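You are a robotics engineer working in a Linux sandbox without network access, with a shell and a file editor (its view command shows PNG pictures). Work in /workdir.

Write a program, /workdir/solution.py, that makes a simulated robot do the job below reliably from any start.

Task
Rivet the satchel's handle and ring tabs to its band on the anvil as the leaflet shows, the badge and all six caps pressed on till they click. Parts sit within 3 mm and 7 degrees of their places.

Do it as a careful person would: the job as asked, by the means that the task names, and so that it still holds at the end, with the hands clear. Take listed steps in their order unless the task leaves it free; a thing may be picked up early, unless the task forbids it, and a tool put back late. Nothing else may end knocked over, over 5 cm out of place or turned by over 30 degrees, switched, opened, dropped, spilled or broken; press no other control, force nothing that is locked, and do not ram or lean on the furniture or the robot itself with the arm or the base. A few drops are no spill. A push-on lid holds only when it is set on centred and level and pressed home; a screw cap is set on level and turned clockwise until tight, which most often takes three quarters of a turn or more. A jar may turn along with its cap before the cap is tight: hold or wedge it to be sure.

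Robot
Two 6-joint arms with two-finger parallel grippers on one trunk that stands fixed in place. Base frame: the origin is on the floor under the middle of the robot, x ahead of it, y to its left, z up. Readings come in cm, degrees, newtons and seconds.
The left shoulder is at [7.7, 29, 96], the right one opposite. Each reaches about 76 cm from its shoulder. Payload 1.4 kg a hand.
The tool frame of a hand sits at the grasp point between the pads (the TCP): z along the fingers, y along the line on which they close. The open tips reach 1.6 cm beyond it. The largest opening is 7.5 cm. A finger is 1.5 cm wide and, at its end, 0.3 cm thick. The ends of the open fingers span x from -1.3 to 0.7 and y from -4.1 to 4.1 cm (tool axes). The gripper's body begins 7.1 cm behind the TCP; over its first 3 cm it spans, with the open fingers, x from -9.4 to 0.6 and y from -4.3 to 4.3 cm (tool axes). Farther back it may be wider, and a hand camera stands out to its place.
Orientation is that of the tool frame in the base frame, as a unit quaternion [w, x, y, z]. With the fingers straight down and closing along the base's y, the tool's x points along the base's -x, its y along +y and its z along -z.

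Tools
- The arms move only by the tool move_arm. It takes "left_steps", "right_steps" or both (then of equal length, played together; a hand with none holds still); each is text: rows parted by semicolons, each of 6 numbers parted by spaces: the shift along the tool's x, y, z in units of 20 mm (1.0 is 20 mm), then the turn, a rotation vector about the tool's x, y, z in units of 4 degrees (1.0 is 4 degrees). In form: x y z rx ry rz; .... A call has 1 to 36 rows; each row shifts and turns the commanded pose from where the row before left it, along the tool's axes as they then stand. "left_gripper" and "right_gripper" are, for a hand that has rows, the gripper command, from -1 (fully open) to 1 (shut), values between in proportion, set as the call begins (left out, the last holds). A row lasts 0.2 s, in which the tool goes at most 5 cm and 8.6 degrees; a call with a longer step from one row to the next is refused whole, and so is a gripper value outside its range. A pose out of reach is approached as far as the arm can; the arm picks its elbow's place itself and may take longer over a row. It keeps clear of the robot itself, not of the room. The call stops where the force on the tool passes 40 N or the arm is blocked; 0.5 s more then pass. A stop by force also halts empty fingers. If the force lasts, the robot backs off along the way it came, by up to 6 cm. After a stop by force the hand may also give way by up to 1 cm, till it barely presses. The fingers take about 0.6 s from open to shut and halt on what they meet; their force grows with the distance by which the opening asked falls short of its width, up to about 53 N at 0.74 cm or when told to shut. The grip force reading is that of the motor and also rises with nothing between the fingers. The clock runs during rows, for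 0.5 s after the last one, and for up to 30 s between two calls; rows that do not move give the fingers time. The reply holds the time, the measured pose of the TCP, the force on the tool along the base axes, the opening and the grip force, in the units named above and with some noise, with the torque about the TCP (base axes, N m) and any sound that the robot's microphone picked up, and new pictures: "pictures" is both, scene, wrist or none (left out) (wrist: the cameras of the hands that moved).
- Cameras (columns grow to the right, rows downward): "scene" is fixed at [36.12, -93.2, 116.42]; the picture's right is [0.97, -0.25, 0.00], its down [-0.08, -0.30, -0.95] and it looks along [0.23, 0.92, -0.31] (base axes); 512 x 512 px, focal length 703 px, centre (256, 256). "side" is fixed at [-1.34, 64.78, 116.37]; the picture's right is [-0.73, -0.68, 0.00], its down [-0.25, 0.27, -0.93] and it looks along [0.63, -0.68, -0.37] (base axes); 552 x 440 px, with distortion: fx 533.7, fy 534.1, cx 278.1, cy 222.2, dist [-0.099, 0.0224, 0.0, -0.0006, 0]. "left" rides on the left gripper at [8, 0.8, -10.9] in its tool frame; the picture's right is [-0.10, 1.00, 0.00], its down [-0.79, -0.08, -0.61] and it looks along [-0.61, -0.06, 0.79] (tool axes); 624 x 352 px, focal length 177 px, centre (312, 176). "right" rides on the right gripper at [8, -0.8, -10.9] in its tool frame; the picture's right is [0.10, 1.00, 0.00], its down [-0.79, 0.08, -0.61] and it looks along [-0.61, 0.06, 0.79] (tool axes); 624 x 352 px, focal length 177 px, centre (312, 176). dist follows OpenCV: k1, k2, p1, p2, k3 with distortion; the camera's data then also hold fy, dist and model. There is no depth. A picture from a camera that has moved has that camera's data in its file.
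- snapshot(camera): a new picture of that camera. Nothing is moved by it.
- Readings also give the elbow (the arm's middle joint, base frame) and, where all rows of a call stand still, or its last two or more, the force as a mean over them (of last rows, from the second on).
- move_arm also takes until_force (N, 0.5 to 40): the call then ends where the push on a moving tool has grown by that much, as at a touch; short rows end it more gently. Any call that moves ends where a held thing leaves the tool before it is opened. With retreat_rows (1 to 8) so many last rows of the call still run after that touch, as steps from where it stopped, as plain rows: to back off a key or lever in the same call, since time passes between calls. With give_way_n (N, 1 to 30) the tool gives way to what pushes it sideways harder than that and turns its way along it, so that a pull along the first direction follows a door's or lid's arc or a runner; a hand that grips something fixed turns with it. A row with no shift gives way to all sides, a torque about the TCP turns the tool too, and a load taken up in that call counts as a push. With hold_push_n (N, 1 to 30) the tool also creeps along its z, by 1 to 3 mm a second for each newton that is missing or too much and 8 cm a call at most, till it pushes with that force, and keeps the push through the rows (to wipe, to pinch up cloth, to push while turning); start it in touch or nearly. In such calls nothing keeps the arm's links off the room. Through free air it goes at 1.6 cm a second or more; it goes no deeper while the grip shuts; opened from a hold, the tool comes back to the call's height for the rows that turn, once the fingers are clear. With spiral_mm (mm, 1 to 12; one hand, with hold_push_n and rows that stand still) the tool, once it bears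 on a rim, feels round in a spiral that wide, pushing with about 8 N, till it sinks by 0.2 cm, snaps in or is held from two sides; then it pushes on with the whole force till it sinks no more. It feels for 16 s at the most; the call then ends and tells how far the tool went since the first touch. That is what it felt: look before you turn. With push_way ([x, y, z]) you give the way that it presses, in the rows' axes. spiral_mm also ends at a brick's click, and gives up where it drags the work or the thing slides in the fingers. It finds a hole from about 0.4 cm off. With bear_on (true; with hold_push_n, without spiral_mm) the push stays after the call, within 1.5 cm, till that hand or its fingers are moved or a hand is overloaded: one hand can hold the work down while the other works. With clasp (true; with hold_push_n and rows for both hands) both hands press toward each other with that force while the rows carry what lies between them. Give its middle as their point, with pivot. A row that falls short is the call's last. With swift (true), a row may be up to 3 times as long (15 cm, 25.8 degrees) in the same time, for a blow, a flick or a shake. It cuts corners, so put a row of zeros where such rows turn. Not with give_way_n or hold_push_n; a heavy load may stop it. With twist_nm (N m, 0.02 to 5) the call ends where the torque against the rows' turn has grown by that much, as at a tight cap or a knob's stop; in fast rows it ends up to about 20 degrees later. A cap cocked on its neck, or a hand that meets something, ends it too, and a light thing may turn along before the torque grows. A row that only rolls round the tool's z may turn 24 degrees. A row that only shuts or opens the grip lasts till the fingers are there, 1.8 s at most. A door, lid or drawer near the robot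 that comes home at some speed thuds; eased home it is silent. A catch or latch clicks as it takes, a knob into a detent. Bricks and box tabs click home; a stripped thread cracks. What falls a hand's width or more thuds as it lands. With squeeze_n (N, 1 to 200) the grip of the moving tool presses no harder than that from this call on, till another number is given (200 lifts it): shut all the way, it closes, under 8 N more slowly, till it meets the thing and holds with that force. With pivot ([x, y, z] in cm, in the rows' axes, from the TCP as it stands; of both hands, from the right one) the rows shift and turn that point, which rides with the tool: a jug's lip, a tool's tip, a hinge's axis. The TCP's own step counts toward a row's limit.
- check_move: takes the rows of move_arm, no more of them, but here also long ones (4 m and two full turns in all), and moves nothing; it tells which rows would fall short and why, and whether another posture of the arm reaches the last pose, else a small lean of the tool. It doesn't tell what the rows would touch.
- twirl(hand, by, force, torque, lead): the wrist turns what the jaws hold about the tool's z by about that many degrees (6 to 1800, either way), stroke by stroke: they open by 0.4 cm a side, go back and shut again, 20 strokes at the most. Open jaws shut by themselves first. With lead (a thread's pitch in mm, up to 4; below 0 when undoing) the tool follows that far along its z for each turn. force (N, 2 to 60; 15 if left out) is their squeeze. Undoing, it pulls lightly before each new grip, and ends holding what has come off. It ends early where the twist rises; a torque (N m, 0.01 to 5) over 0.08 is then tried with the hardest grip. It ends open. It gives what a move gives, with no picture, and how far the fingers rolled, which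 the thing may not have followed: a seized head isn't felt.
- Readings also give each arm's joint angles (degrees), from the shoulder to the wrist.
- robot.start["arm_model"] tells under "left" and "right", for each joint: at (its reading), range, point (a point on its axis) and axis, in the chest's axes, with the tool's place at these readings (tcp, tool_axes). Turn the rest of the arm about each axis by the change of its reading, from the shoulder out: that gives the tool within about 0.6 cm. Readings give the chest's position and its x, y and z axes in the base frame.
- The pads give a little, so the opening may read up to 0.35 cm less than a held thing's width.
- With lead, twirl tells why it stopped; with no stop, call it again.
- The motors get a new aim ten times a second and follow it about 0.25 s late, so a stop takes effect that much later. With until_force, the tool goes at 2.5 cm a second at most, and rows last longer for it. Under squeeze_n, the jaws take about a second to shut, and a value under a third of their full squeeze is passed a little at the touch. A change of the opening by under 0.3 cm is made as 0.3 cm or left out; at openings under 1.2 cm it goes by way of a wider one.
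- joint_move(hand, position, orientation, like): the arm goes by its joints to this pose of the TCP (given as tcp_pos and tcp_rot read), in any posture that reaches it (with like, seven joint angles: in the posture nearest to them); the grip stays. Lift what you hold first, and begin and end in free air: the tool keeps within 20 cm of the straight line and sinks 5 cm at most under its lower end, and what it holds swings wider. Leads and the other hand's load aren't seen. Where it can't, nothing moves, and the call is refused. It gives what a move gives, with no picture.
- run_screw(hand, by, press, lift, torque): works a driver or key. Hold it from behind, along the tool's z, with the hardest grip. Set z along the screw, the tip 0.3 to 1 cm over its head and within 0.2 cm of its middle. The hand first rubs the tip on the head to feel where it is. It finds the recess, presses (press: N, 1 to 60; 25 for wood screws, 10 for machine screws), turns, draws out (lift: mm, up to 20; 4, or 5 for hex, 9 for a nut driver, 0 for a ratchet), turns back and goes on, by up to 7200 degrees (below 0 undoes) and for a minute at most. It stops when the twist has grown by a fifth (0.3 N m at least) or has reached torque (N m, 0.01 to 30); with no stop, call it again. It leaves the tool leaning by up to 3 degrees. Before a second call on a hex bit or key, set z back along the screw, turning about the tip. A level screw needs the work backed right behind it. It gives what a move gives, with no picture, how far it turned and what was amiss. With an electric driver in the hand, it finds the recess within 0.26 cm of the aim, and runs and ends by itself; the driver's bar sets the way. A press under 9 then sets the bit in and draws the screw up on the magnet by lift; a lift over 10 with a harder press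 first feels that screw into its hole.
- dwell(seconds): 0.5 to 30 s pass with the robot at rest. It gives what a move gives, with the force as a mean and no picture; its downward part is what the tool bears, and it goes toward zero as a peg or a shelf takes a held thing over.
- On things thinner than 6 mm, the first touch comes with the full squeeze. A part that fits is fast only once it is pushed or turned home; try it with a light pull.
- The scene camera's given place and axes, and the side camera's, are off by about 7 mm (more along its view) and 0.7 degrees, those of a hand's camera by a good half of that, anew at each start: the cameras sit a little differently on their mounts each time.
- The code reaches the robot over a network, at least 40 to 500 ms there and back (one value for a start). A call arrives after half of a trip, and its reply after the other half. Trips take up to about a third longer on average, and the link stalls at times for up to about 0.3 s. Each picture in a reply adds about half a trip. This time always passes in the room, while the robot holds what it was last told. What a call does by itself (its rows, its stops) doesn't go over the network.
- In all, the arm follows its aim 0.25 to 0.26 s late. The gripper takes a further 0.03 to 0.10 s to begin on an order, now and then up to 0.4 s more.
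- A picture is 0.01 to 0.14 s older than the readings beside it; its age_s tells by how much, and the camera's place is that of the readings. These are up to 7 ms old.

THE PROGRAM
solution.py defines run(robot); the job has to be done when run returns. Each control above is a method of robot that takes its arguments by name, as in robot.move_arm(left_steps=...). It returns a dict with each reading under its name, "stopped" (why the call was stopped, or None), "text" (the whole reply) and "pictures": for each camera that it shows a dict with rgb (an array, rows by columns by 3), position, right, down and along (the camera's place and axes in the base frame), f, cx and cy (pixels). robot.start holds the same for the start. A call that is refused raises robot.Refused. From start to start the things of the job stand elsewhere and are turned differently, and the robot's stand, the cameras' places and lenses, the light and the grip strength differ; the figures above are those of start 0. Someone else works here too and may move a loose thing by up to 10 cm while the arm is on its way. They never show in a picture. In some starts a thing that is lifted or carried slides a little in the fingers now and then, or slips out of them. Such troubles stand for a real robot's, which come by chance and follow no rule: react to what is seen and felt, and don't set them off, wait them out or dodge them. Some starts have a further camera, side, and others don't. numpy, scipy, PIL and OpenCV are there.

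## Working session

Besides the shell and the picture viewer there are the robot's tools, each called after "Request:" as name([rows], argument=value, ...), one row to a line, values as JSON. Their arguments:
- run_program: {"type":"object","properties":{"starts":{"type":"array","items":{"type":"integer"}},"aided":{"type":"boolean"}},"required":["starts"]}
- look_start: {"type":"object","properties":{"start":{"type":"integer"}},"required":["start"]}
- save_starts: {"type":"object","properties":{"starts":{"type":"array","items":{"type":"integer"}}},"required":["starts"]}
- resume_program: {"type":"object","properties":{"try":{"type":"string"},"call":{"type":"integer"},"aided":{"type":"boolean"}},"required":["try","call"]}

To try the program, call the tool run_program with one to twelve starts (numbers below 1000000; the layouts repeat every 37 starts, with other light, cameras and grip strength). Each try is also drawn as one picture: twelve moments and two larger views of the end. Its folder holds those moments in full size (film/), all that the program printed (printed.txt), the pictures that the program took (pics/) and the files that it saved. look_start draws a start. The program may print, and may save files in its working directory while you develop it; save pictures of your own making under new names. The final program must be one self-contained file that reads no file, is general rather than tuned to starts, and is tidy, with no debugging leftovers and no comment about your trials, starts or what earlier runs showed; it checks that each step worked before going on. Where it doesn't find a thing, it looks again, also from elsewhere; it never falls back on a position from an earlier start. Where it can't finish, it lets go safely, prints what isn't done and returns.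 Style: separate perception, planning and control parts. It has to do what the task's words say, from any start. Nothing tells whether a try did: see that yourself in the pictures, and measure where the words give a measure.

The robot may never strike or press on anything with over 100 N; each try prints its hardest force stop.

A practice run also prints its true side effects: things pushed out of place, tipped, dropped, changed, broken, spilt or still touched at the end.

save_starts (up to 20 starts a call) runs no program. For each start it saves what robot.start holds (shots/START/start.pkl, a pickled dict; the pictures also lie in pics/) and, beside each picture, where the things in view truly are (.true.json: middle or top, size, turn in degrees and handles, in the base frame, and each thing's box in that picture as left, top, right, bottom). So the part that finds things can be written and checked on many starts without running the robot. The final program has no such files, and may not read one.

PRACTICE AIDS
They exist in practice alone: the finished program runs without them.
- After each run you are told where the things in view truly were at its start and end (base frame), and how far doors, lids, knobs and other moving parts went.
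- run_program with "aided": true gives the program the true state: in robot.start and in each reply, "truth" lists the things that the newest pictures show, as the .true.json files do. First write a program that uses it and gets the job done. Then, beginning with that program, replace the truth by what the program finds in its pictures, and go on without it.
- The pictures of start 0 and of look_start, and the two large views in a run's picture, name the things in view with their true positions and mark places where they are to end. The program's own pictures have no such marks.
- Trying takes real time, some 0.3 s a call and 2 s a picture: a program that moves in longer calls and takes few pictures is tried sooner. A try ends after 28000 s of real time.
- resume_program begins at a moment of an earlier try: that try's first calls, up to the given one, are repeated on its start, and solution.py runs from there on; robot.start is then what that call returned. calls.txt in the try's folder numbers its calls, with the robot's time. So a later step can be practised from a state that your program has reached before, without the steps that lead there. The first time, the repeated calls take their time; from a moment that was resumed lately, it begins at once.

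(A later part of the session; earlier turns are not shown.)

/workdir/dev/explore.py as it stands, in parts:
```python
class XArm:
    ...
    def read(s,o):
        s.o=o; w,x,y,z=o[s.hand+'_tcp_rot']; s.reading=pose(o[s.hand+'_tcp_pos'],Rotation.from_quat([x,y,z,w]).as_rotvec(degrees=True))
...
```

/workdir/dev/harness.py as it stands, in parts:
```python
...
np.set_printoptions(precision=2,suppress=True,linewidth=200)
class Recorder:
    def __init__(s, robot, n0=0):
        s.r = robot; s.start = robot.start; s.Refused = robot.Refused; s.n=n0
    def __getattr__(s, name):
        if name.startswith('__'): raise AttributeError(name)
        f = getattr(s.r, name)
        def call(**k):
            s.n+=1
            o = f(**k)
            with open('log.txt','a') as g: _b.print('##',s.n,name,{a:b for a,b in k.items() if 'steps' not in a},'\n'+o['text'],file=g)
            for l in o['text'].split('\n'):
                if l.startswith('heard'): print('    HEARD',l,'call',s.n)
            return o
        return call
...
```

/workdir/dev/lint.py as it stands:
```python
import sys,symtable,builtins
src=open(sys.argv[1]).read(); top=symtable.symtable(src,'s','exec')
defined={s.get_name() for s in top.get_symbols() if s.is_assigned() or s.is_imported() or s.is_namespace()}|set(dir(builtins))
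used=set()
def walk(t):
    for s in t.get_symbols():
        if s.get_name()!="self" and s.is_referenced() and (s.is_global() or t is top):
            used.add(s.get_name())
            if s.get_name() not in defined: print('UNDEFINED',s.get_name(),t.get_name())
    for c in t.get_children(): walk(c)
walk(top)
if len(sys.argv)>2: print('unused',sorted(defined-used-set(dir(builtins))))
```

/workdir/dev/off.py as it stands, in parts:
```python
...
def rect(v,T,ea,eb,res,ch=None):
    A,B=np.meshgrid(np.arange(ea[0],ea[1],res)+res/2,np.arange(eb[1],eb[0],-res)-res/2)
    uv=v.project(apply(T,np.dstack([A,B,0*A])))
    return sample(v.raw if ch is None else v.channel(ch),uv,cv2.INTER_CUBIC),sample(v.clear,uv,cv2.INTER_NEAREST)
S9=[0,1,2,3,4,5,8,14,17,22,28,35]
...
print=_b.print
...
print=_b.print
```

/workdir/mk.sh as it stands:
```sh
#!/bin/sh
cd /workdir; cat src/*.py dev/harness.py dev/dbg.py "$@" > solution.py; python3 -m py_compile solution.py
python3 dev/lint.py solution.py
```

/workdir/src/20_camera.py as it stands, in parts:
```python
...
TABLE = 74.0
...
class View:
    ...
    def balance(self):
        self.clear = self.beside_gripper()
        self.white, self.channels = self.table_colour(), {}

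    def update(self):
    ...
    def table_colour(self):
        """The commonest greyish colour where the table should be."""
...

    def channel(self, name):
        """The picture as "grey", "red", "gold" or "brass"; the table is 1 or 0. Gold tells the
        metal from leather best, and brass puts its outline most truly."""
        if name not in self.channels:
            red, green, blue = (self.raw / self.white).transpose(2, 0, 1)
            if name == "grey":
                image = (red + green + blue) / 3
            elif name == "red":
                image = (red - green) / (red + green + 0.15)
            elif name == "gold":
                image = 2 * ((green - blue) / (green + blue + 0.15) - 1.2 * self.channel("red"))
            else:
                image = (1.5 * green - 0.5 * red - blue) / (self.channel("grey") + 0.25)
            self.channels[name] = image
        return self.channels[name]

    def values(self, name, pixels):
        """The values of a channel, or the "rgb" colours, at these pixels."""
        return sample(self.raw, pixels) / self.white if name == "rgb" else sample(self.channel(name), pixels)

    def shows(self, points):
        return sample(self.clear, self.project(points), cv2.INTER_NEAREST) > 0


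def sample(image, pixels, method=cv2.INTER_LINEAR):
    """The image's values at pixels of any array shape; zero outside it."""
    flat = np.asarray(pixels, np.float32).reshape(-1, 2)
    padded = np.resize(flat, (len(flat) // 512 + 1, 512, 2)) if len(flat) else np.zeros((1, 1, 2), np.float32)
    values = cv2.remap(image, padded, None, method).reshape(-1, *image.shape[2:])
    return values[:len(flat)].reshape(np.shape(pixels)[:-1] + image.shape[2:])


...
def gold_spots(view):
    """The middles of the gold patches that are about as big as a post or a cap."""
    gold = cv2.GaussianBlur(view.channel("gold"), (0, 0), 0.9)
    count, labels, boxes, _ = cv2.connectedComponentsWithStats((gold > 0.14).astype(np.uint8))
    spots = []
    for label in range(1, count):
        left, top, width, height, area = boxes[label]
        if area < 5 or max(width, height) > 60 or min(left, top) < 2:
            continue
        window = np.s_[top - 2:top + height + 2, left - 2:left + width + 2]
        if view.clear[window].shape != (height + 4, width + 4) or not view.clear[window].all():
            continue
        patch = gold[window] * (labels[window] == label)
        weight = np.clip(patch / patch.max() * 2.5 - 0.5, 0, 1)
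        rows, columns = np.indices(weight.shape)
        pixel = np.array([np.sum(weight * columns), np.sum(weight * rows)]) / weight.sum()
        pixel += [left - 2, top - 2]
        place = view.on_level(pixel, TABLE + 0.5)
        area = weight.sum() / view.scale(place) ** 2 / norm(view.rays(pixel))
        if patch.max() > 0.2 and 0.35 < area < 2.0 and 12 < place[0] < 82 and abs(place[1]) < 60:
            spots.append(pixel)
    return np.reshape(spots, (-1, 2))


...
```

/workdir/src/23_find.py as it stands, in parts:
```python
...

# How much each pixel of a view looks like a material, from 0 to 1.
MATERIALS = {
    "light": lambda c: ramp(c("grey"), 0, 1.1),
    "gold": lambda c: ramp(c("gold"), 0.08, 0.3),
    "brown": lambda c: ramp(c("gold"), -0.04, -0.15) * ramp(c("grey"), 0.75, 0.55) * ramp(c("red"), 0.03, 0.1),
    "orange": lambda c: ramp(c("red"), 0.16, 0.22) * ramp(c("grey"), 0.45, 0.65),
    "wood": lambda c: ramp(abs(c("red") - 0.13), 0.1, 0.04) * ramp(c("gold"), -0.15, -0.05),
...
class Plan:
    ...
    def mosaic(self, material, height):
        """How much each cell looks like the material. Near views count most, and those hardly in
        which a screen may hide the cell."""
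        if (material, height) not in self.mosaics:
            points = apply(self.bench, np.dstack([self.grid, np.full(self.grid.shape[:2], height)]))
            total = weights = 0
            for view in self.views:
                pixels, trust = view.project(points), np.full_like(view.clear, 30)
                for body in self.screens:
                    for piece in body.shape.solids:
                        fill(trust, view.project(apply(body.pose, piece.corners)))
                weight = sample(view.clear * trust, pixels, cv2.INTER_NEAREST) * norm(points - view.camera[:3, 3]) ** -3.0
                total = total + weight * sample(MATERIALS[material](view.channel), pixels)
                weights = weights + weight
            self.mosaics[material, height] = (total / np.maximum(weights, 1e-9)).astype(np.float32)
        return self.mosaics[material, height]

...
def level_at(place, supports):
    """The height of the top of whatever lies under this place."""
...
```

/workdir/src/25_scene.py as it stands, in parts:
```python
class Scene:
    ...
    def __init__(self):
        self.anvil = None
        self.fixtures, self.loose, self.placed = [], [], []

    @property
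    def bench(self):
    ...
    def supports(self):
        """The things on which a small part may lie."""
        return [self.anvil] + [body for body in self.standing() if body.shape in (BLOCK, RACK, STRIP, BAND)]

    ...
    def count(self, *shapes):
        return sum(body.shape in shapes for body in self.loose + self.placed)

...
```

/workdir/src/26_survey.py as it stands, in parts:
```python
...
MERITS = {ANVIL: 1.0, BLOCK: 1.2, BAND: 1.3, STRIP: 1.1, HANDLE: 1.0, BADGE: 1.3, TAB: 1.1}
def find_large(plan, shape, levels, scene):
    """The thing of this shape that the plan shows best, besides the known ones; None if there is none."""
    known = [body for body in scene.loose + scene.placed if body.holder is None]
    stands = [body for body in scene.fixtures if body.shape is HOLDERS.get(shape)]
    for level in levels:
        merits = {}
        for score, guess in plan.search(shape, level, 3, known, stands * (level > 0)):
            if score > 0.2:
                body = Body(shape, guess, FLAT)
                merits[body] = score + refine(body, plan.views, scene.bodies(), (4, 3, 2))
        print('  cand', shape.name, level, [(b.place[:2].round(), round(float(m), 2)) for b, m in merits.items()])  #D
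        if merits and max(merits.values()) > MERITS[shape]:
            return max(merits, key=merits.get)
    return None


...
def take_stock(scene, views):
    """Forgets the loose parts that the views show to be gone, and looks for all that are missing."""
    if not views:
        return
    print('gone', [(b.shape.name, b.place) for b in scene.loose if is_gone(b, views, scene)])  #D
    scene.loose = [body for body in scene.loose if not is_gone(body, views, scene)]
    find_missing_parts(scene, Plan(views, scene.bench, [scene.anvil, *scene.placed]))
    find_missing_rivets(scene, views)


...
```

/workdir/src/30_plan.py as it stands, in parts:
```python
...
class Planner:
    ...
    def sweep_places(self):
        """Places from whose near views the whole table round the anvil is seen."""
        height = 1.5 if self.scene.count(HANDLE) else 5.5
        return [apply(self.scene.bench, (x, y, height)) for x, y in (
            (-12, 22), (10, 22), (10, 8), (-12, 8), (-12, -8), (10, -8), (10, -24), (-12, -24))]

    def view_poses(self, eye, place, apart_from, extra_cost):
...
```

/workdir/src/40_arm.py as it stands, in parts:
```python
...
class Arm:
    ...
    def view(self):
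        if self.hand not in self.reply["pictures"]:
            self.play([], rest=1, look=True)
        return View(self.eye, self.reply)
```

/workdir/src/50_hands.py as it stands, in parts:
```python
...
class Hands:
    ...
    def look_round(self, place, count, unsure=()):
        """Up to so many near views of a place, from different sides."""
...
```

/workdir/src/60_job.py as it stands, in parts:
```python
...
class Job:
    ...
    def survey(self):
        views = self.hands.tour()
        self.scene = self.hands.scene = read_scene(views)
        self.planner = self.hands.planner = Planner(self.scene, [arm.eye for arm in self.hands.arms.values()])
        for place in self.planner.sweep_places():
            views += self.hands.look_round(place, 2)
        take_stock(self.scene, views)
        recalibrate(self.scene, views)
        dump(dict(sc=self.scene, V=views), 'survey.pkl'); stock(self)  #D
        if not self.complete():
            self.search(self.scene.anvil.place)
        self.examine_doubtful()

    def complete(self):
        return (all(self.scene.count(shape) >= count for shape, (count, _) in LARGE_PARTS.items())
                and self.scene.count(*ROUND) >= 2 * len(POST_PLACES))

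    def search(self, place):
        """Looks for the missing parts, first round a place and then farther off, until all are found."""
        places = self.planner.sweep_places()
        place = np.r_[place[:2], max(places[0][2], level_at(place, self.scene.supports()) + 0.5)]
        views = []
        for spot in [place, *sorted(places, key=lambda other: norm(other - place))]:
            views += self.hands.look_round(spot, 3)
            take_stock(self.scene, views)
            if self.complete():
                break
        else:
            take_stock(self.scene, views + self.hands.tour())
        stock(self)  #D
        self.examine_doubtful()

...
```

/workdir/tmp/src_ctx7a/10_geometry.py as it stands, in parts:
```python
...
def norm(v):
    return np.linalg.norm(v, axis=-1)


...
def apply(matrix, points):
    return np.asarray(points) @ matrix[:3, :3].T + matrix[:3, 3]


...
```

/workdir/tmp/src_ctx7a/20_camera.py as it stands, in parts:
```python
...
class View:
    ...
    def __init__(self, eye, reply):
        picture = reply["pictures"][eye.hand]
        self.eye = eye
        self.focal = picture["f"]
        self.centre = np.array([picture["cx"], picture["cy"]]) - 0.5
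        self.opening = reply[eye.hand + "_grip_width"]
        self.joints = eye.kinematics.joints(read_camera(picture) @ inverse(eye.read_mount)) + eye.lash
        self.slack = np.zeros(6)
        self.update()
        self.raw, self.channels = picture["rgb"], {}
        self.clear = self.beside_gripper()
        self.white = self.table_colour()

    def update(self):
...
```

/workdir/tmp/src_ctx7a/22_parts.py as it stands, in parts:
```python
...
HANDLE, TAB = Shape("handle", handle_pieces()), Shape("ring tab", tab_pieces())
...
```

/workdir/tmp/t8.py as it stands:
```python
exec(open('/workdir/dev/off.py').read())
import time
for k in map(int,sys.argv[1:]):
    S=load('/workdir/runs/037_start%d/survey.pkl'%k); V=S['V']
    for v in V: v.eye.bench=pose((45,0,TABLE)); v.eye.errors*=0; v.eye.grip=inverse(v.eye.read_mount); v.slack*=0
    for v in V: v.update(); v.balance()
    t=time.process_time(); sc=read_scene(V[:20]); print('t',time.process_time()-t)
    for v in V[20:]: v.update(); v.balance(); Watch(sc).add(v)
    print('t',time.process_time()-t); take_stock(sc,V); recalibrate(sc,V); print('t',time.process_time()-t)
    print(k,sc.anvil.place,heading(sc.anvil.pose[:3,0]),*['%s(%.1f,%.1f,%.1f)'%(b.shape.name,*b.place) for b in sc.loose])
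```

```bash
cd /workdir && python3 - <<'E'
import sys; sys.path.insert(0,'/workdir/dev'); from sub import sub
s=open('/workdir/src/20_camera.py').read()
a=s.index('    def channel(self, name):'); b=s.index('    def shows(self')
s=s[:a]+'''    def values(self, name, pixels):
        return channel(sample(self.raw, pixels) / self.white, name)

'''+s[b:]
s=s.replace('''def sample(image''','''def channel(colours, name):
    """White-balanced colours as "rgb", "grey", "red", "gold" or "brass"; the table is 1 or 0.
    Gold tells the metal from leather best, and brass puts its outline most truly."""
    red, green, blue = np.moveaxis(colours, -1, 0)
    if name == "grey":
        return (red + green + blue) / 3
    if name == "red":
        return (red - green) / (red + green + 0.15)
    if name == "gold":
        return 2 * ((green - blue) / (green + blue + 0.15) - 1.2 * channel(colours, "red"))
    if name == "brass":
        return (1.5 * green - 0.5 * red - blue) / (channel(colours, "grey") + 0.25)
    return colours


def sample(image''')
s=s.replace("        self.white, self.channels = self.table_colour(), {}\n","        self.white = self.table_colour()\n")
s=s.replace('cv2.GaussianBlur(view.channel("gold"), (0, 0), 0.9)','cv2.GaussianBlur(channel(view.raw / view.white, "gold"), (0, 0), 0.9)')
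open('/workdir/src/20_camera.py','w').write(s)
sub('23','''                total = total + weight * sample(MATERIALS[material](view.channel), pixels)
''','''                total = total + weight * MATERIALS[material](functools.partial(channel, view.values("rgb", pixels)))
''')
sub('23','# How much each pixel of a view looks like','# How much colours, given by their channels, look like')
sub('25','''        self.fixtures, self.loose, self.placed = [], [], []
''','''        self.fixtures, self.loose, self.placed = [], [], []
        self.hints = []  # places where a missing part may be
''')
sub('26','''            return max(merits, key=merits.get)
''','''            return max(merits, key=merits.get)
        scene.hints += [body.place for body in merits if merits[body] > MERITS[shape] - 0.15]
''')
sub('26','''    if not views:
        return
    print('gone\'''','''    scene.hints = []
    if not views:
        return
    print('gone\'''')
sub('60','''        places = self.planner.sweep_places()
        place = np.r_[place[:2], max(places[0][2], level_at(place, self.scene.supports()) + 0.5)]
        views = []
        for spot in [place, *sorted(places, key=lambda other: norm(other - place))]:
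            views += self.hands.look_round(spot, 3)
            take_stock(self.scene, views)
            if self.complete():
                break
        else:
''','''        places = [place, *sorted(self.planner.sweep_places(), key=lambda other: norm(other - place))]
        views, visited = [], []
        for _ in range(len(places) + 2):
            hints = [hint for hint in self.scene.hints if all(norm((hint - spot)[:2]) > 5 for spot in visited)]
            visited.append(hints[0] if hints else places.pop(0))
            views += self.hands.look_round(self.planner.lookout(visited[-1]), 3)
            take_stock(self.scene, views)
            if self.complete() or not places:
                break
        if not self.complete():
''')
sub('60','''            views += self.hands.look_round(place, 2)
''','''            views += self.hands.look_round(self.planner.lookout(place), 2)
''')
sub('30','''        height = 1.5 if self.scene.count(HANDLE) else 5.5
        return [apply(self.scene.bench, (x, y, height)) for x, y in (
            (-12, 22), (10, 22), (10, 8), (-12, 8), (-12, -8), (10, -8), (10, -24), (-12, -24))]
''','''        return [apply(self.scene.bench, (x, y, 0)) for x, y in (
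            (-12, 22), (10, 22), (10, 8), (-12, 8), (-12, -8), (10, -8), (10, -24), (-12, -24))]

    def lookout(self, place):
        """The point over a place at which to look so that the hand keeps above whatever may be there."""
        height = 1.5 if self.scene.count(HANDLE) else 5.5
        return np.r_[place[:2], max(TABLE + height, level_at(place, self.scene.supports()) + 0.5)]
''')
E
sed -i 's/^View.__getstate__.*$//' dev/harness.py; sed -i 's/v.raw if ch is None else v.channel(ch)/v.raw if ch is None else channel(v.raw\/v.white,ch)/' dev/off.py; ./mk.sh;  (python3 tmp/t8.py 25 > tmp/o1.txt 2>&1 & python3 tmp/t8.py 5 > tmp/o2.txt 2>&1; wait); cut -c1-320 tmp/o1.txt ; tail -5 tmp/o2.txt | cut -c1-420
```

```text
  cand anvil 0 [(array([58., -3.]), 1.47), (array([55., -6.]), 1.15), (array([59., -2.]), 1.19)]
  cand rivet block 0 [(array([ 36., -17.]), 1.53), (array([ 38., -18.]), 0.89), (array([ 34., -14.]), 0.86)]
  cand band 2.0 [(array([67., 19.]), 1.43), (array([68., 18.]), 1.1), (array([65., 21.]), 1.06)]
  cand strip 2.0 [(array([72., 24.]), 1.18), (array([73., 23.]), 0.88), (array([70., 26.]), 0.88)]
  cand handle 0 [(array([43.,  7.]), 1.48), (array([45.,  8.]), 0.64), (array([41.,  5.]), 0.61)]
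  cand badge 1.4 [(array([48., -2.]), 1.37), (array([79., 33.]), 0.78), (array([84., 36.]), 0.77)]
  cand ring tab 0 [(array([47., -1.]), 0.8), (array([50., -3.]), 0.75), (array([81., 34.]), 0.71)]
  cand ring tab 1.2 []
  cand ring tab 0 [(array([47., -1.]), 0.8), (array([50., -3.]), 0.75), (array([81., 34.]), 0.71)]
  cand ring tab 1.2 []
t 24.599281714
t 25.44518665
gone []
  cand ring tab 0 [(array([64., -9.]), 1.18), (array([47., -1.]), 0.69), (array([50., -3.]), 0.62)]
  cand ring tab 0 [(array([47., -1.]), 0.69), (array([50., -3.]), 0.62), (array([56.,  8.]), 1.0)]
  cand ring tab 1.2 [(array([ 40., -25.]), 0.3), (array([ 44., -12.]), 0.28), (array([ 41., -13.]), 0.32)]
rivets [('post', array([ 44.3, -25.3,  74. ]), 0, 0.89), ('cap', array([ 61.2, -14.2,  74. ]), 0, 0.92), ('cap', array([40.8, -7.4, 74. ]), 0, 0.92), ('post', array([ 55.1, -25. ,  74. ]), 0, 0.84), ('post', array([51.1,  2. , 74. ]), 0, 0.79), ('post', array([ 48.7, -22.8,  74. ]), 0, 0.81), ('cap', array([32.7, -4.3,
t 46.418355462
25 [57.62 -3.18 74.  ] 44.681368228591495 band(66.7,19.4,76.0) strip(72.1,23.6,76.0) handle(43.4,6.7,74.0) badge(48.4,-2.3,75.4) ring tab(64.2,-9.2,74.0) cap(57.2,-27.9,74.0) cap(61.3,-14.2,74.0) cap(40.8,-7.4,74.0) cap(50.2,-32.8,74.0) post(44.4,-25.2,74.0) cap(53.8,-20.5,74.0) cap(32.8,-4.2,74.0) post(55.1,-24.9,74.0
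['153088', '138432']
  cand ring tab 0 [(array([46., 46.]), 0.81), (array([49., 46.]), 0.9), (array([63.,  0.]), 1.13)]
rivets [('post', array([ 38.7, -21.7,  74.1]), 0, 0.91), ('post', array([46.8,  5.6, 74. ]), 0, 0.91), ('post', array([36.9,  8.1, 74. ]), 0, 0.89), ('cap', array([39.7, -2.7, 74.5]), 90, 0.98), ('post', array([ 56. , -28.6,  74.1]), 0, 0.91), ('cap', array([37.9,  4.6, 74. ]), 0, 0.95), ('cap', array([40.4, -9.8, 74. ]), 0, 0.91), ('post', array([47. , -9.6, 74. ]), 0, 0.82), ('cap', array([ 67.2, -20.2,  73.9]), 0,
t 41.083818433000005
5 [56.85  3.87 74.  ] 89.98499935295044 band(56.7,23.8,76.0) strip(58.9,30.1,76.0) handle(70.7,4.8,73.9) badge(46.9,-1.0,75.4) ring tab(42.9,7.1,74.0) ring tab(63.0,0.3,74.0) cap(39.7,-2.7,74.5) cap(37.9,4.7,74.0) cap(64.5,-6.1,73.9) post(56.0,-28.6,74.1) post(38.8,-21.7,74.1) cap(40.4,-9.8,74.0) post(46.8,5.6,74.0) cap(49.8,-6.5,74.0) cap(67.2,-20.2,73.9) post(36.9,8.2,74.0) post(47.0,-9.6,74.0) post(44.7,-28.2,74.0
['156184', '140468']
```

```bash
cd /workdir && python3 - <<'E'
s=open('dev/harness.py').read()
s=s.replace("            s.n+=1\n","            s.n+=1\n            if s.n==LIMIT: raise RuntimeError('call limit')\n").replace("class Recorder:","LIMIT=900\nclass Recorder:")
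open('dev/harness.py','w').write(s)
E
cat > dev/sum.py <<'E'
import sys,glob,re,collections
for d in sorted(glob.glob('/workdir/runs/%s_start*'%sys.argv[1]),key=lambda d:int(d.split('start')[1])):
    try: L=open(d+'/dev.txt').read().split('\n')
    except Exception: print(d,'no log'); continue
    done=[l for l in L if l.startswith('STEP DONE')]
    dabs=' '.join(l.split()[1][0]+l.split()[-1] for l in L if 'DABS' in l)
    snaps=' '.join(('' if 'HELD' in l else 'tip')+l.split()[1][0]+('' if l.split()[2]=='True' else 'NO')+l.split()[3] for l in L if l.strip().startswith('SNAP'))
    print('==',d.split('_')[1],'steps',len(done),done[-1][done[-1].index('call'):] if done else '','| relays',sum(l.startswith('RELAY') for l in L),'lost',sum(l.startswith('LOST') for l in L),'refused',sum('  refused' in l for l in L),'| dabs',dabs,'| snaps',snaps)
    T=[l[8:].replace(' is not where it should be',' astray').replace(' call ','@')[:60] for l in L if l.startswith('TROUBLE')]
    if T: print('   ','; '.join(T))
    for l in L:
        if l.startswith(('Stopped','TRAVEL')) or 'Error' in l: print('   ',l[:200])
E
./mk.sh
```

```text
(no output)
```

Request:
run_program(starts=[0,1,2,3,4,5,8,9,13,16,25,31], aided=true)

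```text
start 0: the program ran to its end; ended at 3334 s after 901 calls; force stops 1, the hardest at 40 N; side effects: none; picture: runs/040_start0/film.png
truly, at the start (base frame, cm): stiffening strip middle [53.3, 29.8, 76.1], turned 10.0 degrees; leather band middle [54.5, 23.2, 76.2], turned 10.0 degrees; rivet post middle [62.4, -20.1, 74.8], turned 134.0 degrees; rivet post middle [44.4, -18.9, 74.8], turned -88.0 degrees; rivet post middle [56.7, -24.3, 74.4], turned -106.0 degrees; rivet post middle [60.8, -13.7, 74.8], turned -179.0 degrees; rivet post middle [34.7, -8.2, 74.8], turned 99.0 degrees; rivet post middle [66.5, -17.4, 74.8], turned -147.0 degrees; leather handle middle [69.7, 3.1, 76.7], turned 72.0 degrees; ring tab middle [39.9, 12.7, 75.5], turned -160.0 degrees; ring tab middle [57.7, 5.5, 75.5], turned 96.0 degrees; rivet cap middle [69.0, -24.1, 74.5], turned -178.0 degrees; rivet cap middle [48.4, 8.0, 74.6], turned -87.0 degrees; rivet cap middle [33.7, -24.8, 74.5], turned -141.0 degrees; rivet cap middle [47.6, 2.9, 74.5], turned 72.0 degrees; rivet cap middle [61.2, -6.9, 74.5], turned -24.0 degrees
truly, at the end (base frame, cm): stiffening strip middle [55.5, -0.8, 76.0], turned -83.0 degrees; leather band middle [56.0, -0.7, 76.2], turned -84.0 degrees; rivet post middle [53.8, 6.7, 76.7], turned 30.0 degrees; rivet post middle [56.6, -12.8, 74.9], turned -70.0 degrees; rivet post middle [55.6, -8.2, 75.5], turned -82.0 degrees; rivet post middle [53.8, 8.6, 76.7], turned -63.0 degrees; rivet post middle [53.7, 11.2, 76.8], turned 47.0 degrees; rivet post middle [57.1, -10.3, 76.0], turned -78.0 degrees; leather handle middle [69.7, 3.1, 76.7], turned 72.0 degrees; ring tab middle [39.9, 12.7, 75.5], turned -160.0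 degrees; ring tab middle [58.1, 5.5, 75.5], turned 90.0 degrees; rivet cap middle [69.0, -24.1, 74.5], turned -178.0 degrees; rivet cap middle [48.4, 8.0, 74.6], turned -87.0 degrees; rivet cap middle [33.7, -24.8, 74.5], turned -141.0 degrees; rivet cap middle [47.6, 2.9, 74.5], turned 72.0 degrees; rivet cap middle [61.2, -6.9, 74.5], turned -24.0 degrees

start 1: the program ran to its end; ended at 2905 s after 913 calls; force stops 1, the hardest at 40 N; side effects: none; picture: runs/040_start1/film.png
truly, at the start (base frame, cm): stiffening strip middle [39.6, 39.3, 76.1], turned -16.0 degrees; leather band middle [37.7, 32.9, 76.2], turned -16.0 degrees; rivet post middle [28.6, -3.8, 74.8], turned -11.0 degrees; rivet post middle [57.0, -7.9, 74.8], turned -157.0 degrees; rivet post middle [40.7, -0.2, 75.6], turned 157.0 degrees; rivet post middle [30.0, -8.4, 74.8], turned 174.0 degrees; rivet post middle [42.1, -17.5, 76.0], turned -40.0 degrees; rivet post middle [33.2, -22.5, 74.8], turned 103.0 degrees; leather handle middle [53.7, 6.5, 76.7], turned -79.0 degrees; ring tab middle [28.2, 14.6, 75.5], turned 175.0 degrees; ring tab middle [36.6, 18.2, 75.5], turned -143.0 degrees; rivet cap middle [55.5, -13.6, 74.5], turned -126.0 degrees; rivet cap middle [25.2, 1.6, 74.5], turned -20.0 degrees; rivet cap middle [25.8, -19.1, 74.5], turned 176.0 degrees; rivet cap middle [36.2, -3.9, 74.6], turned -112.0 degrees; rivet cap middle [50.3, -13.1, 74.5], turned 94.0 degrees
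truly, at the end (base frame, cm): stiffening strip middle [39.5, 9.4, 76.2], turned -104.0 degrees; leather band middle [38.4, 9.7, 76.4], turned -111.0 degrees; rivet post middle [38.9, -0.3, 74.7], turned -139.0 degrees; rivet post middle [38.9, 1.5, 74.7], turned 17.0 degrees; rivet post middle [40.6, -5.0, 75.2], turned -178.0 degrees; leather handle middle [53.7, 6.5, 76.7], turned -79.0 degrees; ring tab middle [28.2, 14.6, 75.5], turned 175.0 degrees; ring tab middle [36.2, 18.0, 75.5], turned -154.0 degrees; rivet cap middle [55.5, -13.6, 74.5], turned -126.0 degrees; rivet cap middle [25.2, 1.6, 74.5], turned -20.0 degrees; rivet cap middle [25.8, -19.1, 74.5], turned 176.0 degrees; rivet cap middle [36.7, -4.3, 74.5], turned -177.0 degrees; rivet cap middle [50.3, -13.1, 74.5], turned 94.0 degrees; rivet cap middle [29.0, 1.7, 74.5], turned -140.0 degrees; oval badge middle [32.6, -2.5, 74.7], turned -79.0 degrees; thumb nut middle [33.5, 51.0, 75.1], turned -90.0 degrees

start 2: the program ran to its end; ended at 3074 s after 901 calls; force stops 0; side effects: none; picture: runs/040_start2/film.png
truly, at the start (base frame, cm): stiffening strip middle [52.0, 33.8, 76.1], turned -11.0 degrees; leather band middle [50.8, 27.2, 76.2], turned -11.0 degrees; rivet post middle [28.2, -23.4, 74.8], turned 49.0 degrees; rivet post middle [39.4, 8.6, 74.8], turned 150.0 degrees; rivet post middle [57.7, -5.7, 74.8], turned -100.0 degrees; rivet post middle [36.3, -7.2, 74.4], turned -166.0 degrees; rivet post middle [37.1, 11.9, 74.8], turned 11.0 degrees; rivet post middle [56.4, -12.5, 74.8], turned -6.0 degrees; leather handle middle [59.9, 9.1, 76.7], turned 99.0 degrees; ring tab middle [44.4, 45.1, 75.5], turned 173.0 degrees; ring tab middle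 [30.3, 1.9, 75.5], turned -156.0 degrees; rivet cap middle [63.5, -15.2, 74.5], turned 33.0 degrees; rivet cap middle [39.4, 15.5, 74.5], turned 86.0 degrees; rivet cap middle [39.4, -3.7, 74.5], turned -141.0 degrees; rivet cap middle [29.1, -18.8, 74.5], turned -139.0 degrees; rivet cap middle [53.2, 15.8, 74.5], turned 25.0 degrees
truly, at the end (base frame, cm): stiffening strip middle [42.4, 6.5, 74.5], turned -93.0 degrees; leather band middle [41.9, 6.6, 74.7], turned -97.0 degrees; rivet post middle [43.9, -6.1, 74.4], turned -120.0 degrees; rivet post middle [45.8, 17.4, 75.2], turned 168.0 degrees; rivet post middle [43.4, -1.2, 74.4], turned -90.0 degrees; rivet post middle [45.8, 18.8, 75.6], turned 38.0 degrees; leather handle middle [37.4, 7.1, 75.2], turned 82.0 degrees; ring tab middle [41.9, 22.7, 75.4], turned -47.0 degrees; ring tab middle [37.7, -5.9, 75.7], turned -95.0 degrees; rivet cap middle [63.5, -15.2, 74.5], turned 33.0 degrees; rivet cap middle [39.4, 15.5, 74.5], turned 86.0 degrees; rivet cap middle [37.7, -3.4, 74.5], turned -142.0 degrees; rivet cap middle [29.1, -18.8, 74.5], turned -139.0 degrees; rivet cap middle [53.2, 15.8, 74.5], turned 25.0 degrees; rivet cap middle [49.6, -14.0, 75.7], turned 104.0 degrees; oval badge middle [41.8, 6.6, 75.1], turned -95.0 degrees

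start 3: the program ran to its end; ended at 3230 s after 901 calls; force stops 0; side effects: none; picture: runs/040_start3/film.png
truly, at the start (base frame, cm): stiffening strip middle [48.4, 37.7, 76.1], turned -6.0 degrees; leather band middle [47.7, 31.0, 76.2], turned -6.0 degrees; rivet post middle [35.2, 5.2, 74.8], turned -50.0 degrees; rivet post middle [52.8, -17.9, 74.8], turned 135.0 degrees; rivet post middle [45.5, -13.8, 76.0], turned -56.0 degrees; rivet post middle [31.9, 18.6, 74.8], turned 95.0 degrees; rivet post middle [41.0, 2.4, 74.8], turned 20.0 degrees; rivet post middle [41.4, -1.2, 74.8], turned -60.0 degrees; leather handle middle [64.1, -4.8, 76.7], turned 89.0 degrees; ring tab middle [28.3, -9.7, 75.5], turned 38.0 degrees; ring tab middle [42.6, 19.5, 75.5], turned 164.0 degrees; rivet cap middle [55.7, 7.2, 74.5], turned 13.0 degrees; rivet cap middle [34.7, -4.2, 74.5], turned 111.0 degrees; rivet cap middle [45.0, -1.6, 75.3], turned -74.0 degrees; rivet cap middle [58.9, 10.4, 74.5], turned -16.0 degrees; rivet cap middle [30.2, -17.2, 74.5], turned 115.0 degrees
truly, at the end (base frame, cm): stiffening strip middle [47.5, 8.9, 76.7], turned -90.0 degrees; leather band middle [47.4, 9.0, 76.9], turned -90.0 degrees; rivet post middle [47.4, 18.5, 77.2], turned 29.0 degrees; rivet post middle [47.5, -0.6, 77.2], turned -166.0 degrees; rivet post middle [47.5, -3.2, 77.2], turned 15.0 degrees; rivet post middle [47.4, 16.4, 77.2], turned 102.0 degrees; rivet post middle [47.4, 21.1, 77.2], turned -13.0 degrees; leather handle middle [49.6, 13.3, 79.0], turned 69.0 degrees; ring tab middle [47.6, -3.7, 78.6], turned -89.0 degrees; ring tab middle [47.5, 21.6, 78.6], turned 91.0 degrees; rivet cap middle [55.7, 7.2, 74.5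], turned 13.0 degrees; rivet cap middle [34.7, -4.2, 74.5], turned 111.0 degrees; rivet cap middle [39.4, 14.9, 74.5], turned -165.0 degrees; rivet cap middle [58.9, 10.4, 74.5], turned -16.0 degrees; rivet cap middle [30.2, -17.2, 74.5], turned 115.0 degrees; rivet cap middle [37.6, 9.2, 74.5], turned -99.0 degrees

start 4: the program ran to its end; ended at 2110 s after 653 calls; force stops 0; side effects: none; picture: runs/040_start4/film.png
truly, at the start (base frame, cm): stiffening strip middle [47.9, 24.6, 76.1], turned -12.0 degrees; leather band middle [46.5, 18.0, 76.2], turned -12.0 degrees; rivet post middle [32.1, -9.2, 74.8], turned 42.0 degrees; rivet post middle [53.7, -29.2, 74.8], turned 164.0 degrees; rivet post middle [58.3, -28.6, 74.8], turned 136.0 degrees; rivet post middle [43.7, -26.7, 76.0], turned 90.0 degrees; rivet post middle [28.6, -22.9, 74.8], turned -14.0 degrees; rivet post middle [50.6, -26.6, 74.8], turned 11.0 degrees; leather handle middle [60.0, -12.8, 76.7], turned 90.0 degrees; ring tab middle [30.5, -31.5, 75.5], turned 86.0 degrees; ring tab middle [36.1, 8.5, 75.5], turned -14.0 degrees; rivet cap middle [40.2, -21.5, 74.5], turned -1.0 degrees; rivet cap middle [54.4, -13.8, 74.5], turned -117.0 degrees; rivet cap middle [34.0, -14.3, 74.5], turned 100.0 degrees; rivet cap middle [52.9, -23.0, 74.5], turned -72.0 degrees; rivet cap middle [37.5, -17.2, 74.5], turned 142.0 degrees
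truly, at the end (base frame, cm): stiffening strip middle [53.3, -5.9, 74.5], turned -91.0 degrees; leather band middle [52.0, -5.8, 74.6], turned -90.0 degrees; rivet post middle [54.4, 6.4, 74.6], turned 89.0 degrees; rivet post middle [54.6, 3.1, 74.6], turned -129.0 degrees; rivet post middle [48.8, -15.5, 76.8], turned 40.0 degrees; rivet post middle [59.0, 3.6, 74.4], turned -172.0 degrees; rivet post middle [48.8, -18.0, 76.7], turned 109.0 degrees; rivet post middle [48.8, -13.4, 76.8], turned 86.0 degrees; leather handle middle [60.0, -12.8, 76.7], turned 90.0 degrees; ring tab middle [30.5, -31.5, 75.5], turned 86.0 degrees; ring tab middle [31.1, 15.3, 75.5], turned 40.0 degrees; rivet cap middle [40.2, -21.5, 74.5], turned -1.0 degrees; rivet cap middle [58.0, -13.9, 74.5], turned -95.0 degrees; rivet cap middle [34.0, -14.3, 74.5], turned 100.0 degrees; rivet cap middle [52.9, -23.0, 74.5], turned -72.0 degrees; rivet cap middle [37.5, -17.2, 74.5], turned 142.0 degrees

start 5: the program ran to its end; ended at 4155 s after 903 calls; force stops 2, the hardest at 41 N; side effects: none; picture: runs/040_start5/film.png
truly, at the start (base frame, cm): stiffening strip middle [59.6, 30.1, 76.1], turned -20.0 degrees; leather band middle [57.4, 23.8, 76.2], turned -20.0 degrees; rivet post middle [45.5, -27.7, 74.8], turned 73.0 degrees; rivet post middle [47.8, -9.4, 74.8], turned -14.0 degrees; rivet post middle [56.7, -28.1, 74.8], turned 173.0 degrees; rivet post middle [37.7, 8.2, 74.8], turned -122.0 degrees; rivet post middle [39.7, -21.3, 74.8], turned -47.0 degrees; rivet post middle [47.6, 5.7, 74.8], turned 75.0 degrees; leather handle middle [71.3, 4.9, 76.7], turned 102.0 degrees; ring tab middle [43.1, 7.3, 75.5], turned 167.0 degrees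; ring tab middle [63.1, 0.4, 75.5], turned 175.0 degrees; rivet cap middle [40.7, -2.9, 74.5], turned -161.0 degrees; rivet cap middle [41.2, -9.6, 74.5], turned -24.0 degrees; rivet cap middle [65.2, -5.9, 74.5], turned -150.0 degrees; rivet cap middle [67.7, -19.9, 74.5], turned -91.0 degrees; rivet cap middle [50.5, -6.4, 74.5], turned 154.0 degrees
truly, at the end (base frame, cm): stiffening strip middle [61.9, 3.4, 74.8], turned -90.0 degrees; leather band middle [62.6, 3.2, 75.1], turned -92.0 degrees; rivet post middle [59.5, 10.1, 75.2], turned 105.0 degrees; rivet post middle [61.8, 12.9, 74.8], turned 36.0 degrees; rivet post middle [61.8, -8.8, 74.8], turned 66.0 degrees; rivet post middle [61.8, 15.5, 74.8], turned 104.0 degrees; leather handle middle [71.3, 4.9, 76.7], turned 102.0 degrees; ring tab middle [43.0, 7.7, 75.5], turned 156.0 degrees; ring tab middle [67.8, 0.4, 75.5], turned -178.0 degrees; rivet cap middle [40.7, -2.9, 74.5], turned -161.0 degrees; rivet cap middle [41.2, -9.6, 74.5], turned -24.0 degrees; rivet cap middle [65.2, -5.9, 74.5], turned -150.0 degrees; rivet cap middle [67.7, -19.9, 74.5], turned -91.0 degrees; rivet cap middle [42.7, -6.0, 74.5], turned 155.0 degrees; rivet cap middle [38.7, 4.7, 74.5], turned 82.0 degrees; oval badge middle [59.6, 2.7, 75.2], turned -83.0 degrees

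start 8: the program ran to its end; ended at 3232 s after 903 calls; force stops 0; side effects: none; picture: runs/040_start8/film.png
truly, at the start (base frame, cm): stiffening strip middle [41.2, 42.5, 76.1], turned 18.0 degrees; leather band middle [43.2, 36.2, 76.2], turned 18.0 degrees; rivet post middle [25.9, 22.7, 74.8], turned -76.0 degrees; rivet post middle [25.0, 18.3, 74.8], turned 177.0 degrees; rivet post middle [40.4, 3.0, 75.6], turned 4.0 degrees; rivet post middle [29.0, 2.8, 74.8], turned 132.0 degrees; rivet post middle [32.8, -17.8, 74.8], turned 112.0 degrees; rivet post middle [41.0, -1.5, 74.8], turned -51.0 degrees; leather handle middle [53.3, -1.9, 76.7], turned -74.0 degrees; ring tab middle [31.8, 18.2, 75.5], turned -43.0 degrees; ring tab middle [31.7, 26.0, 75.5], turned 101.0 degrees; rivet cap middle [53.5, -15.4, 74.5], turned -5.0 degrees; rivet cap middle [45.3, 20.4, 75.3], turned -103.0 degrees; rivet cap middle [47.2, 5.7, 74.5], turned 103.0 degrees; rivet cap middle [54.4, 13.3, 74.5], turned 153.0 degrees; rivet cap middle [26.1, 9.0, 74.5], turned -162.0 degrees
truly, at the end (base frame, cm): stiffening strip middle [42.5, 13.9, 76.7], turned -90.0 degrees; leather band middle [42.6, 13.9, 76.9], turned -90.0 degrees; rivet post middle [42.6, 21.4, 77.2], turned -72.0 degrees; rivet post middle [42.6, 23.5, 77.2], turned -169.0 degrees; rivet post middle [42.5, 6.4, 77.2], turned 12.0 degrees; rivet post middle [42.6, 26.0, 77.2], turned -144.0 degrees; leather handle middle [37.8, 12.9, 75.3], turned -88.0 degrees; ring tab middle [42.2, 1.7, 78.6], turned -155.0 degrees; ring tab middle [42.2, 26.2, 78.6], turned 146.0 degrees; rivet cap middle [53.5, -15.4, 74.5], turned -5.0 degrees; rivet cap middle [26.7,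 -1.9, 74.5], turned -43.0 degrees; rivet cap middle [47.2, 5.7, 74.5], turned 103.0 degrees; rivet cap middle [54.4, 13.3, 74.5], turned 153.0 degrees; rivet cap middle [26.1, 9.0, 74.5], turned -162.0 degrees; rivet cap middle [30.2, -8.7, 75.7], turned -153.0 degrees; oval badge middle [42.6, 13.9, 77.2], turned -90.0 degrees

start 9: the program ran to its end; ended at 3498 s after 901 calls; force stops 0; side effects: none; picture: runs/040_start9/film.png
truly, at the start (base frame, cm): stiffening strip middle [40.8, 40.4, 76.1], turned 7.0 degrees; leather band middle [41.6, 33.8, 76.2], turned 7.0 degrees; rivet post middle [42.7, 1.9, 74.8], turned -130.0 degrees; rivet post middle [41.6, -4.3, 74.8], turned 162.0 degrees; rivet post middle [33.8, 1.6, 74.8], turned 122.0 degrees; rivet post middle [45.4, -5.2, 75.6], turned -173.0 degrees; rivet post middle [31.4, -15.5, 74.8], turned -118.0 degrees; rivet post middle [54.4, -14.4, 74.8], turned -57.0 degrees; leather handle middle [56.2, 13.7, 76.7], turned -89.0 degrees; ring tab middle [64.2, 20.8, 75.5], turned 132.0 degrees; ring tab middle [58.9, -2.1, 75.5], turned -59.0 degrees; rivet cap middle [60.9, 2.4, 74.5], turned -132.0 degrees; rivet cap middle [41.0, 16.7, 74.5], turned -15.0 degrees; rivet cap middle [53.7, -6.0, 74.5], turned 3.0 degrees; rivet cap middle [51.8, 16.3, 74.5], turned -40.0 degrees; rivet cap middle [31.9, 12.2, 74.5], turned 161.0 degrees
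truly, at the end (base frame, cm): stiffening strip middle [47.4, 8.9, 76.7], turned -90.0 degrees; leather band middle [47.4, 9.0, 76.9], turned -90.0 degrees; rivet post middle [47.4, 18.5, 77.2], turned -102.0 degrees; rivet post middle [47.4, 16.4, 77.2], turned -165.0 degrees; rivet post middle [47.4, 21.0, 77.2], turned -166.0 degrees; rivet post middle [47.4, 1.4, 77.2], turned 167.0 degrees; rivet post middle [47.4, -3.2, 77.2], turned 135.0 degrees; rivet post middle [47.4, -0.6, 77.2], turned -13.0 degrees; leather handle middle [51.8, 8.8, 75.9], turned -92.0 degrees; ring tab middle [47.4, 21.6, 78.6], turned 90.0 degrees; ring tab middle [47.4, -3.7, 78.6], turned -90.0 degrees; rivet cap middle [60.9, 2.4, 74.5], turned -132.0 degrees; rivet cap middle [41.0, 16.7, 74.5], turned -15.0 degrees; rivet cap middle [53.7, -6.0, 74.5], turned 3.0 degrees; rivet cap middle [51.8, 16.3, 74.5], turned -40.0 degrees; rivet cap middle [31.9, 12.2, 74.5], turned 161.0 degrees

start 13: the program ran to its end; ended at 2273 s after 805 calls; force stops 2, the hardest at 40 N; side effects: none; picture: runs/040_start13/film.png
truly, at the start (base frame, cm): stiffening strip middle [37.2, 35.2, 76.1], turned -24.0 degrees; leather band middle [34.5, 29.1, 76.2], turned -24.0 degrees; rivet post middle [30.8, -19.7, 74.8], turned 62.0 degrees; rivet post middle [39.6, 2.2, 75.6], turned 171.0 degrees; rivet post middle [39.4, -12.6, 74.8], turned -10.0 degrees; rivet post middle [38.3, -9.7, 74.8], turned 71.0 degrees; rivet post middle [30.7, -9.6, 74.8], turned 14.0 degrees; rivet post middle [54.6, -16.8, 74.8], turned -93.0 degrees; leather handle middle [50.6, 7.6, 76.7], turned 93.0 degrees; ring tab middle [62.1, 4.8, 75.5], turned 71.0 degrees; ring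 tab middle [27.0, 10.4, 75.5], turned -90.0 degrees; rivet cap middle [27.2, -6.2, 74.5], turned -160.0 degrees; rivet cap middle [30.5, -3.6, 74.5], turned 5.0 degrees; rivet cap middle [45.4, -7.6, 75.3], turned -18.0 degrees; rivet cap middle [52.0, -20.2, 74.5], turned 123.0 degrees; rivet cap middle [58.2, -3.5, 74.5], turned -129.0 degrees
truly, at the end (base frame, cm): stiffening strip middle [42.4, 3.9, 76.7], turned -90.0 degrees; leather band middle [42.5, 4.0, 76.9], turned -90.0 degrees; rivet post middle [42.5, -3.6, 77.2], turned 146.0 degrees; rivet post middle [42.5, 16.1, 77.2], turned -101.0 degrees; rivet post middle [42.5, -8.2, 77.2], turned 55.0 degrees; rivet post middle [42.5, -5.7, 77.2], turned -34.0 degrees; leather handle middle [42.5, 4.0, 79.7], turned 90.0 degrees; ring tab middle [42.6, -8.6, 78.6], turned -91.0 degrees; ring tab middle [42.4, 16.6, 78.6], turned 92.0 degrees; rivet cap middle [42.5, 13.5, 78.0], turned -175.0 degrees; rivet cap middle [42.5, 16.1, 78.0], turned -51.0 degrees; rivet cap middle [42.5, 11.4, 78.0], turned 29.0 degrees; rivet cap middle [42.5, -3.6, 78.0], turned 169.0 degrees; rivet cap middle [42.5, -5.7, 78.0], turned -119.0 degrees; rivet cap middle [42.5, -8.2, 78.0], turned 132.0 degrees; oval badge middle [42.5, 4.0, 77.2], turned -89.0 degrees

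start 16: the program ran to its end; ended at 1501 s after 438 calls; force stops 1, the hardest at 40 N; side effects: none; picture: runs/040_start16/film.png
truly, at the start (base frame, cm): stiffening strip middle [31.3, 35.9, 76.1], turned -10.0 degrees; leather band middle [30.0, 29.3, 76.2], turned -10.0 degrees; rivet post middle [43.4, -17.6, 74.8], turned 81.0 degrees; rivet post middle [28.4, 13.6, 74.8], turned 158.0 degrees; rivet post middle [35.5, -4.7, 75.6], turned -19.0 degrees; rivet post middle [23.0, 0.8, 74.8], turned 46.0 degrees; rivet post middle [42.8, 8.6, 74.8], turned -170.0 degrees; rivet post middle [21.4, -9.8, 74.8], turned -69.0 degrees; leather handle middle [49.4, 5.5, 76.7], turned 101.0 degrees; ring tab middle [30.8, 9.1, 75.5], turned -30.0 degrees; ring tab middle [21.1, 13.4, 75.5], turned 29.0 degrees; rivet cap middle [40.0, 9.8, 75.3], turned 88.0 degrees; rivet cap middle [49.8, -22.8, 74.5], turned 70.0 degrees; rivet cap middle [19.2, -5.4, 74.5], turned 165.0 degrees; rivet cap middle [55.6, 9.9, 74.5], turned 23.0 degrees; rivet cap middle [35.7, 1.3, 75.3], turned 90.0 degrees
truly, at the end (base frame, cm): stiffening strip middle [31.3, 35.9, 76.1], turned -10.0 degrees; leather band middle [30.0, 29.3, 76.2], turned -10.0 degrees; rivet post middle [37.5, -8.1, 77.2], turned 153.0 degrees; rivet post middle [37.5, 13.6, 77.2], turned -116.0 degrees; rivet post middle [37.5, -5.7, 77.2], turned -63.0 degrees; rivet post middle [37.5, 16.1, 77.2], turned 90.0 degrees; rivet post middle [37.5, 11.5, 77.2], turned -130.0 degrees; rivet post middle [37.5, -3.5, 77.2], turned -35.0 degrees; leather handle middle [49.4, 5.5, 76.7], turned 101.0 degrees; ring tab middle [30.8, 9.1, 75.5], turned -30.0 degrees; ring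 tab middle [21.1, 13.4, 75.5], turned 29.0 degrees; rivet cap middle [31.6, -4.0, 74.5], turned 73.0 degrees; rivet cap middle [19.2, -5.4, 74.5], turned 165.0 degrees; rivet cap middle [55.6, 9.9, 74.5], turned 23.0 degrees; rivet cap middle [35.7, 1.3, 75.3], turned 90.0 degrees; rivet cap middle [28.1, -7.5, 74.5], turned 174.0 degrees

start 25: the program ran to its end; ended at 599 s after 160 calls; force stops 0; side effects: none; picture: runs/040_start25/film.png
truly, at the start (base frame, cm): stiffening strip middle [71.3, 25.0, 76.1], turned -44.0 degrees; leather band middle [66.7, 20.1, 76.2], turned -44.0 degrees; rivet post middle [64.8, -1.8, 74.8], turned 147.0 degrees; rivet post middle [71.3, -9.2, 74.8], turned 166.0 degrees; leather handle middle [43.5, 7.1, 76.7], turned 39.0 degrees; ring tab middle [55.7, 8.7, 75.5], turned -147.0 degrees; ring tab middle [64.2, -8.9, 75.5], turned -98.0 degrees; rivet cap middle [54.0, -19.7, 74.5], turned -156.0 degrees; rivet cap middle [33.0, -3.7, 74.5], turned 102.0 degrees; rivet cap middle [50.4, -31.9, 74.5], turned 71.0 degrees; rivet cap middle [41.0, -6.8, 74.5], turned 109.0 degrees; rivet cap middle [57.3, -27.0, 74.5], turned -143.0 degrees; rivet cap middle [61.4, -13.4, 74.5], turned 14.0 degrees; oval badge middle [48.4, -1.7, 75.6], turned -141.0 degrees; badge rest middle [48.4, -1.7, 74.7], turned -141.0 degrees; comb shelf middle [24.4, -64.0, 75.4], turned -132.0 degrees
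truly, at the end (base frame, cm): stiffening strip middle [71.3, 25.0, 76.1], turned -44.0 degrees; leather band middle [66.7, 20.1, 76.2], turned -44.0 degrees; rivet post middle [66.1, 6.1, 77.2], turned -25.0 degrees; rivet post middle [64.8, -1.8, 74.8], turned 147.0 degrees; rivet post middle [62.9, 2.8, 77.2], turned 40.0 degrees; rivet post middle [71.3, -9.2, 74.8], turned 166.0 degrees; rivet post middle [64.4, 4.3, 77.2], turned -47.0 degrees; leather handle middle [43.5, 7.1, 76.7], turned 39.0 degrees; ring tab middle [55.7, 8.7, 75.5], turned -147.0 degrees; ring tab middle [64.2, -8.9, 75.5], turned -98.0 degrees; rivet cap middle [54.0, -19.7, 74.5], turned -156.0 degrees; rivet cap middle [33.0, -3.7, 74.5], turned 102.0 degrees; rivet cap middle [50.4, -31.9, 74.5], turned 71.0 degrees; rivet cap middle [41.0, -6.8, 74.5], turned 109.0 degrees; rivet cap middle [57.3, -27.0, 74.5], turned -143.0 degrees; rivet cap middle [61.4, -13.4, 74.5], turned 14.0 degrees

start 31: the program ran to its end; ended at 1459 s after 347 calls; force stops 0; side effects: none; picture: runs/040_start31/film.png
truly, at the start (base frame, cm): stiffening strip middle [56.6, 34.8, 76.1], turned 14.0 degrees; leather band middle [58.3, 28.3, 76.2], turned 14.0 degrees; rivet post middle [46.7, 13.8, 74.8], turned 84.0 degrees; rivet post middle [38.9, -19.8, 74.8], turned -55.0 degrees; rivet post middle [49.3, 15.2, 74.8], turned 71.0 degrees; rivet post middle [69.1, -3.8, 74.8], turned 136.0 degrees; rivet post middle [41.7, 18.3, 74.8], turned -134.0 degrees; rivet post middle [41.3, -5.8, 74.8], turned 83.0 degrees; leather handle middle [71.3, 10.0, 76.7], turned -87.0 degrees; ring tab middle [64.1, -1.3, 75.5], turned 87.0 degrees; ring tab middle [66.3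, 7.4, 75.5], turned 86.0 degrees; rivet cap middle [52.1, 7.7, 74.5], turned 43.0 degrees; rivet cap middle [49.1, -10.5, 75.7], turned 57.0 degrees; rivet cap middle [53.3, 16.4, 74.5], turned 144.0 degrees; rivet cap middle [47.0, -2.0, 74.5], turned 35.0 degrees; rivet cap middle [50.6, -3.6, 74.5], turned 129.0 degrees
truly, at the end (base frame, cm): stiffening strip middle [56.6, 34.8, 76.1], turned 14.0 degrees; leather band middle [58.3, 28.3, 76.2], turned 14.0 degrees; rivet post middle [57.4, 18.6, 77.2], turned 153.0 degrees; rivet post middle [57.4, -0.7, 77.2], turned 40.0 degrees; rivet post middle [57.5, 21.0, 77.2], turned 146.0 degrees; rivet post middle [69.1, -3.8, 74.8], turned 136.0 degrees; rivet post middle [57.5, 16.4, 77.2], turned 148.0 degrees; rivet post middle [57.5, -3.1, 77.2], turned 160.0 degrees; leather handle middle [71.3, 10.0, 76.7], turned -87.0 degrees; ring tab middle [64.1, -1.3, 75.5], turned 87.0 degrees; ring tab middle [66.3, 7.4, 75.5], turned 86.0 degrees; rivet cap middle [52.1, 7.7, 74.5], turned 43.0 degrees; rivet cap middle [49.1, -10.5, 75.7], turned 57.0 degrees; rivet cap middle [53.3, 16.4, 74.5], turned 144.0 degrees; rivet cap middle [47.0, -2.0, 74.5], turned 35.0 degrees; rivet cap middle [50.6, -3.6, 74.5], turned 129.0 degrees
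```

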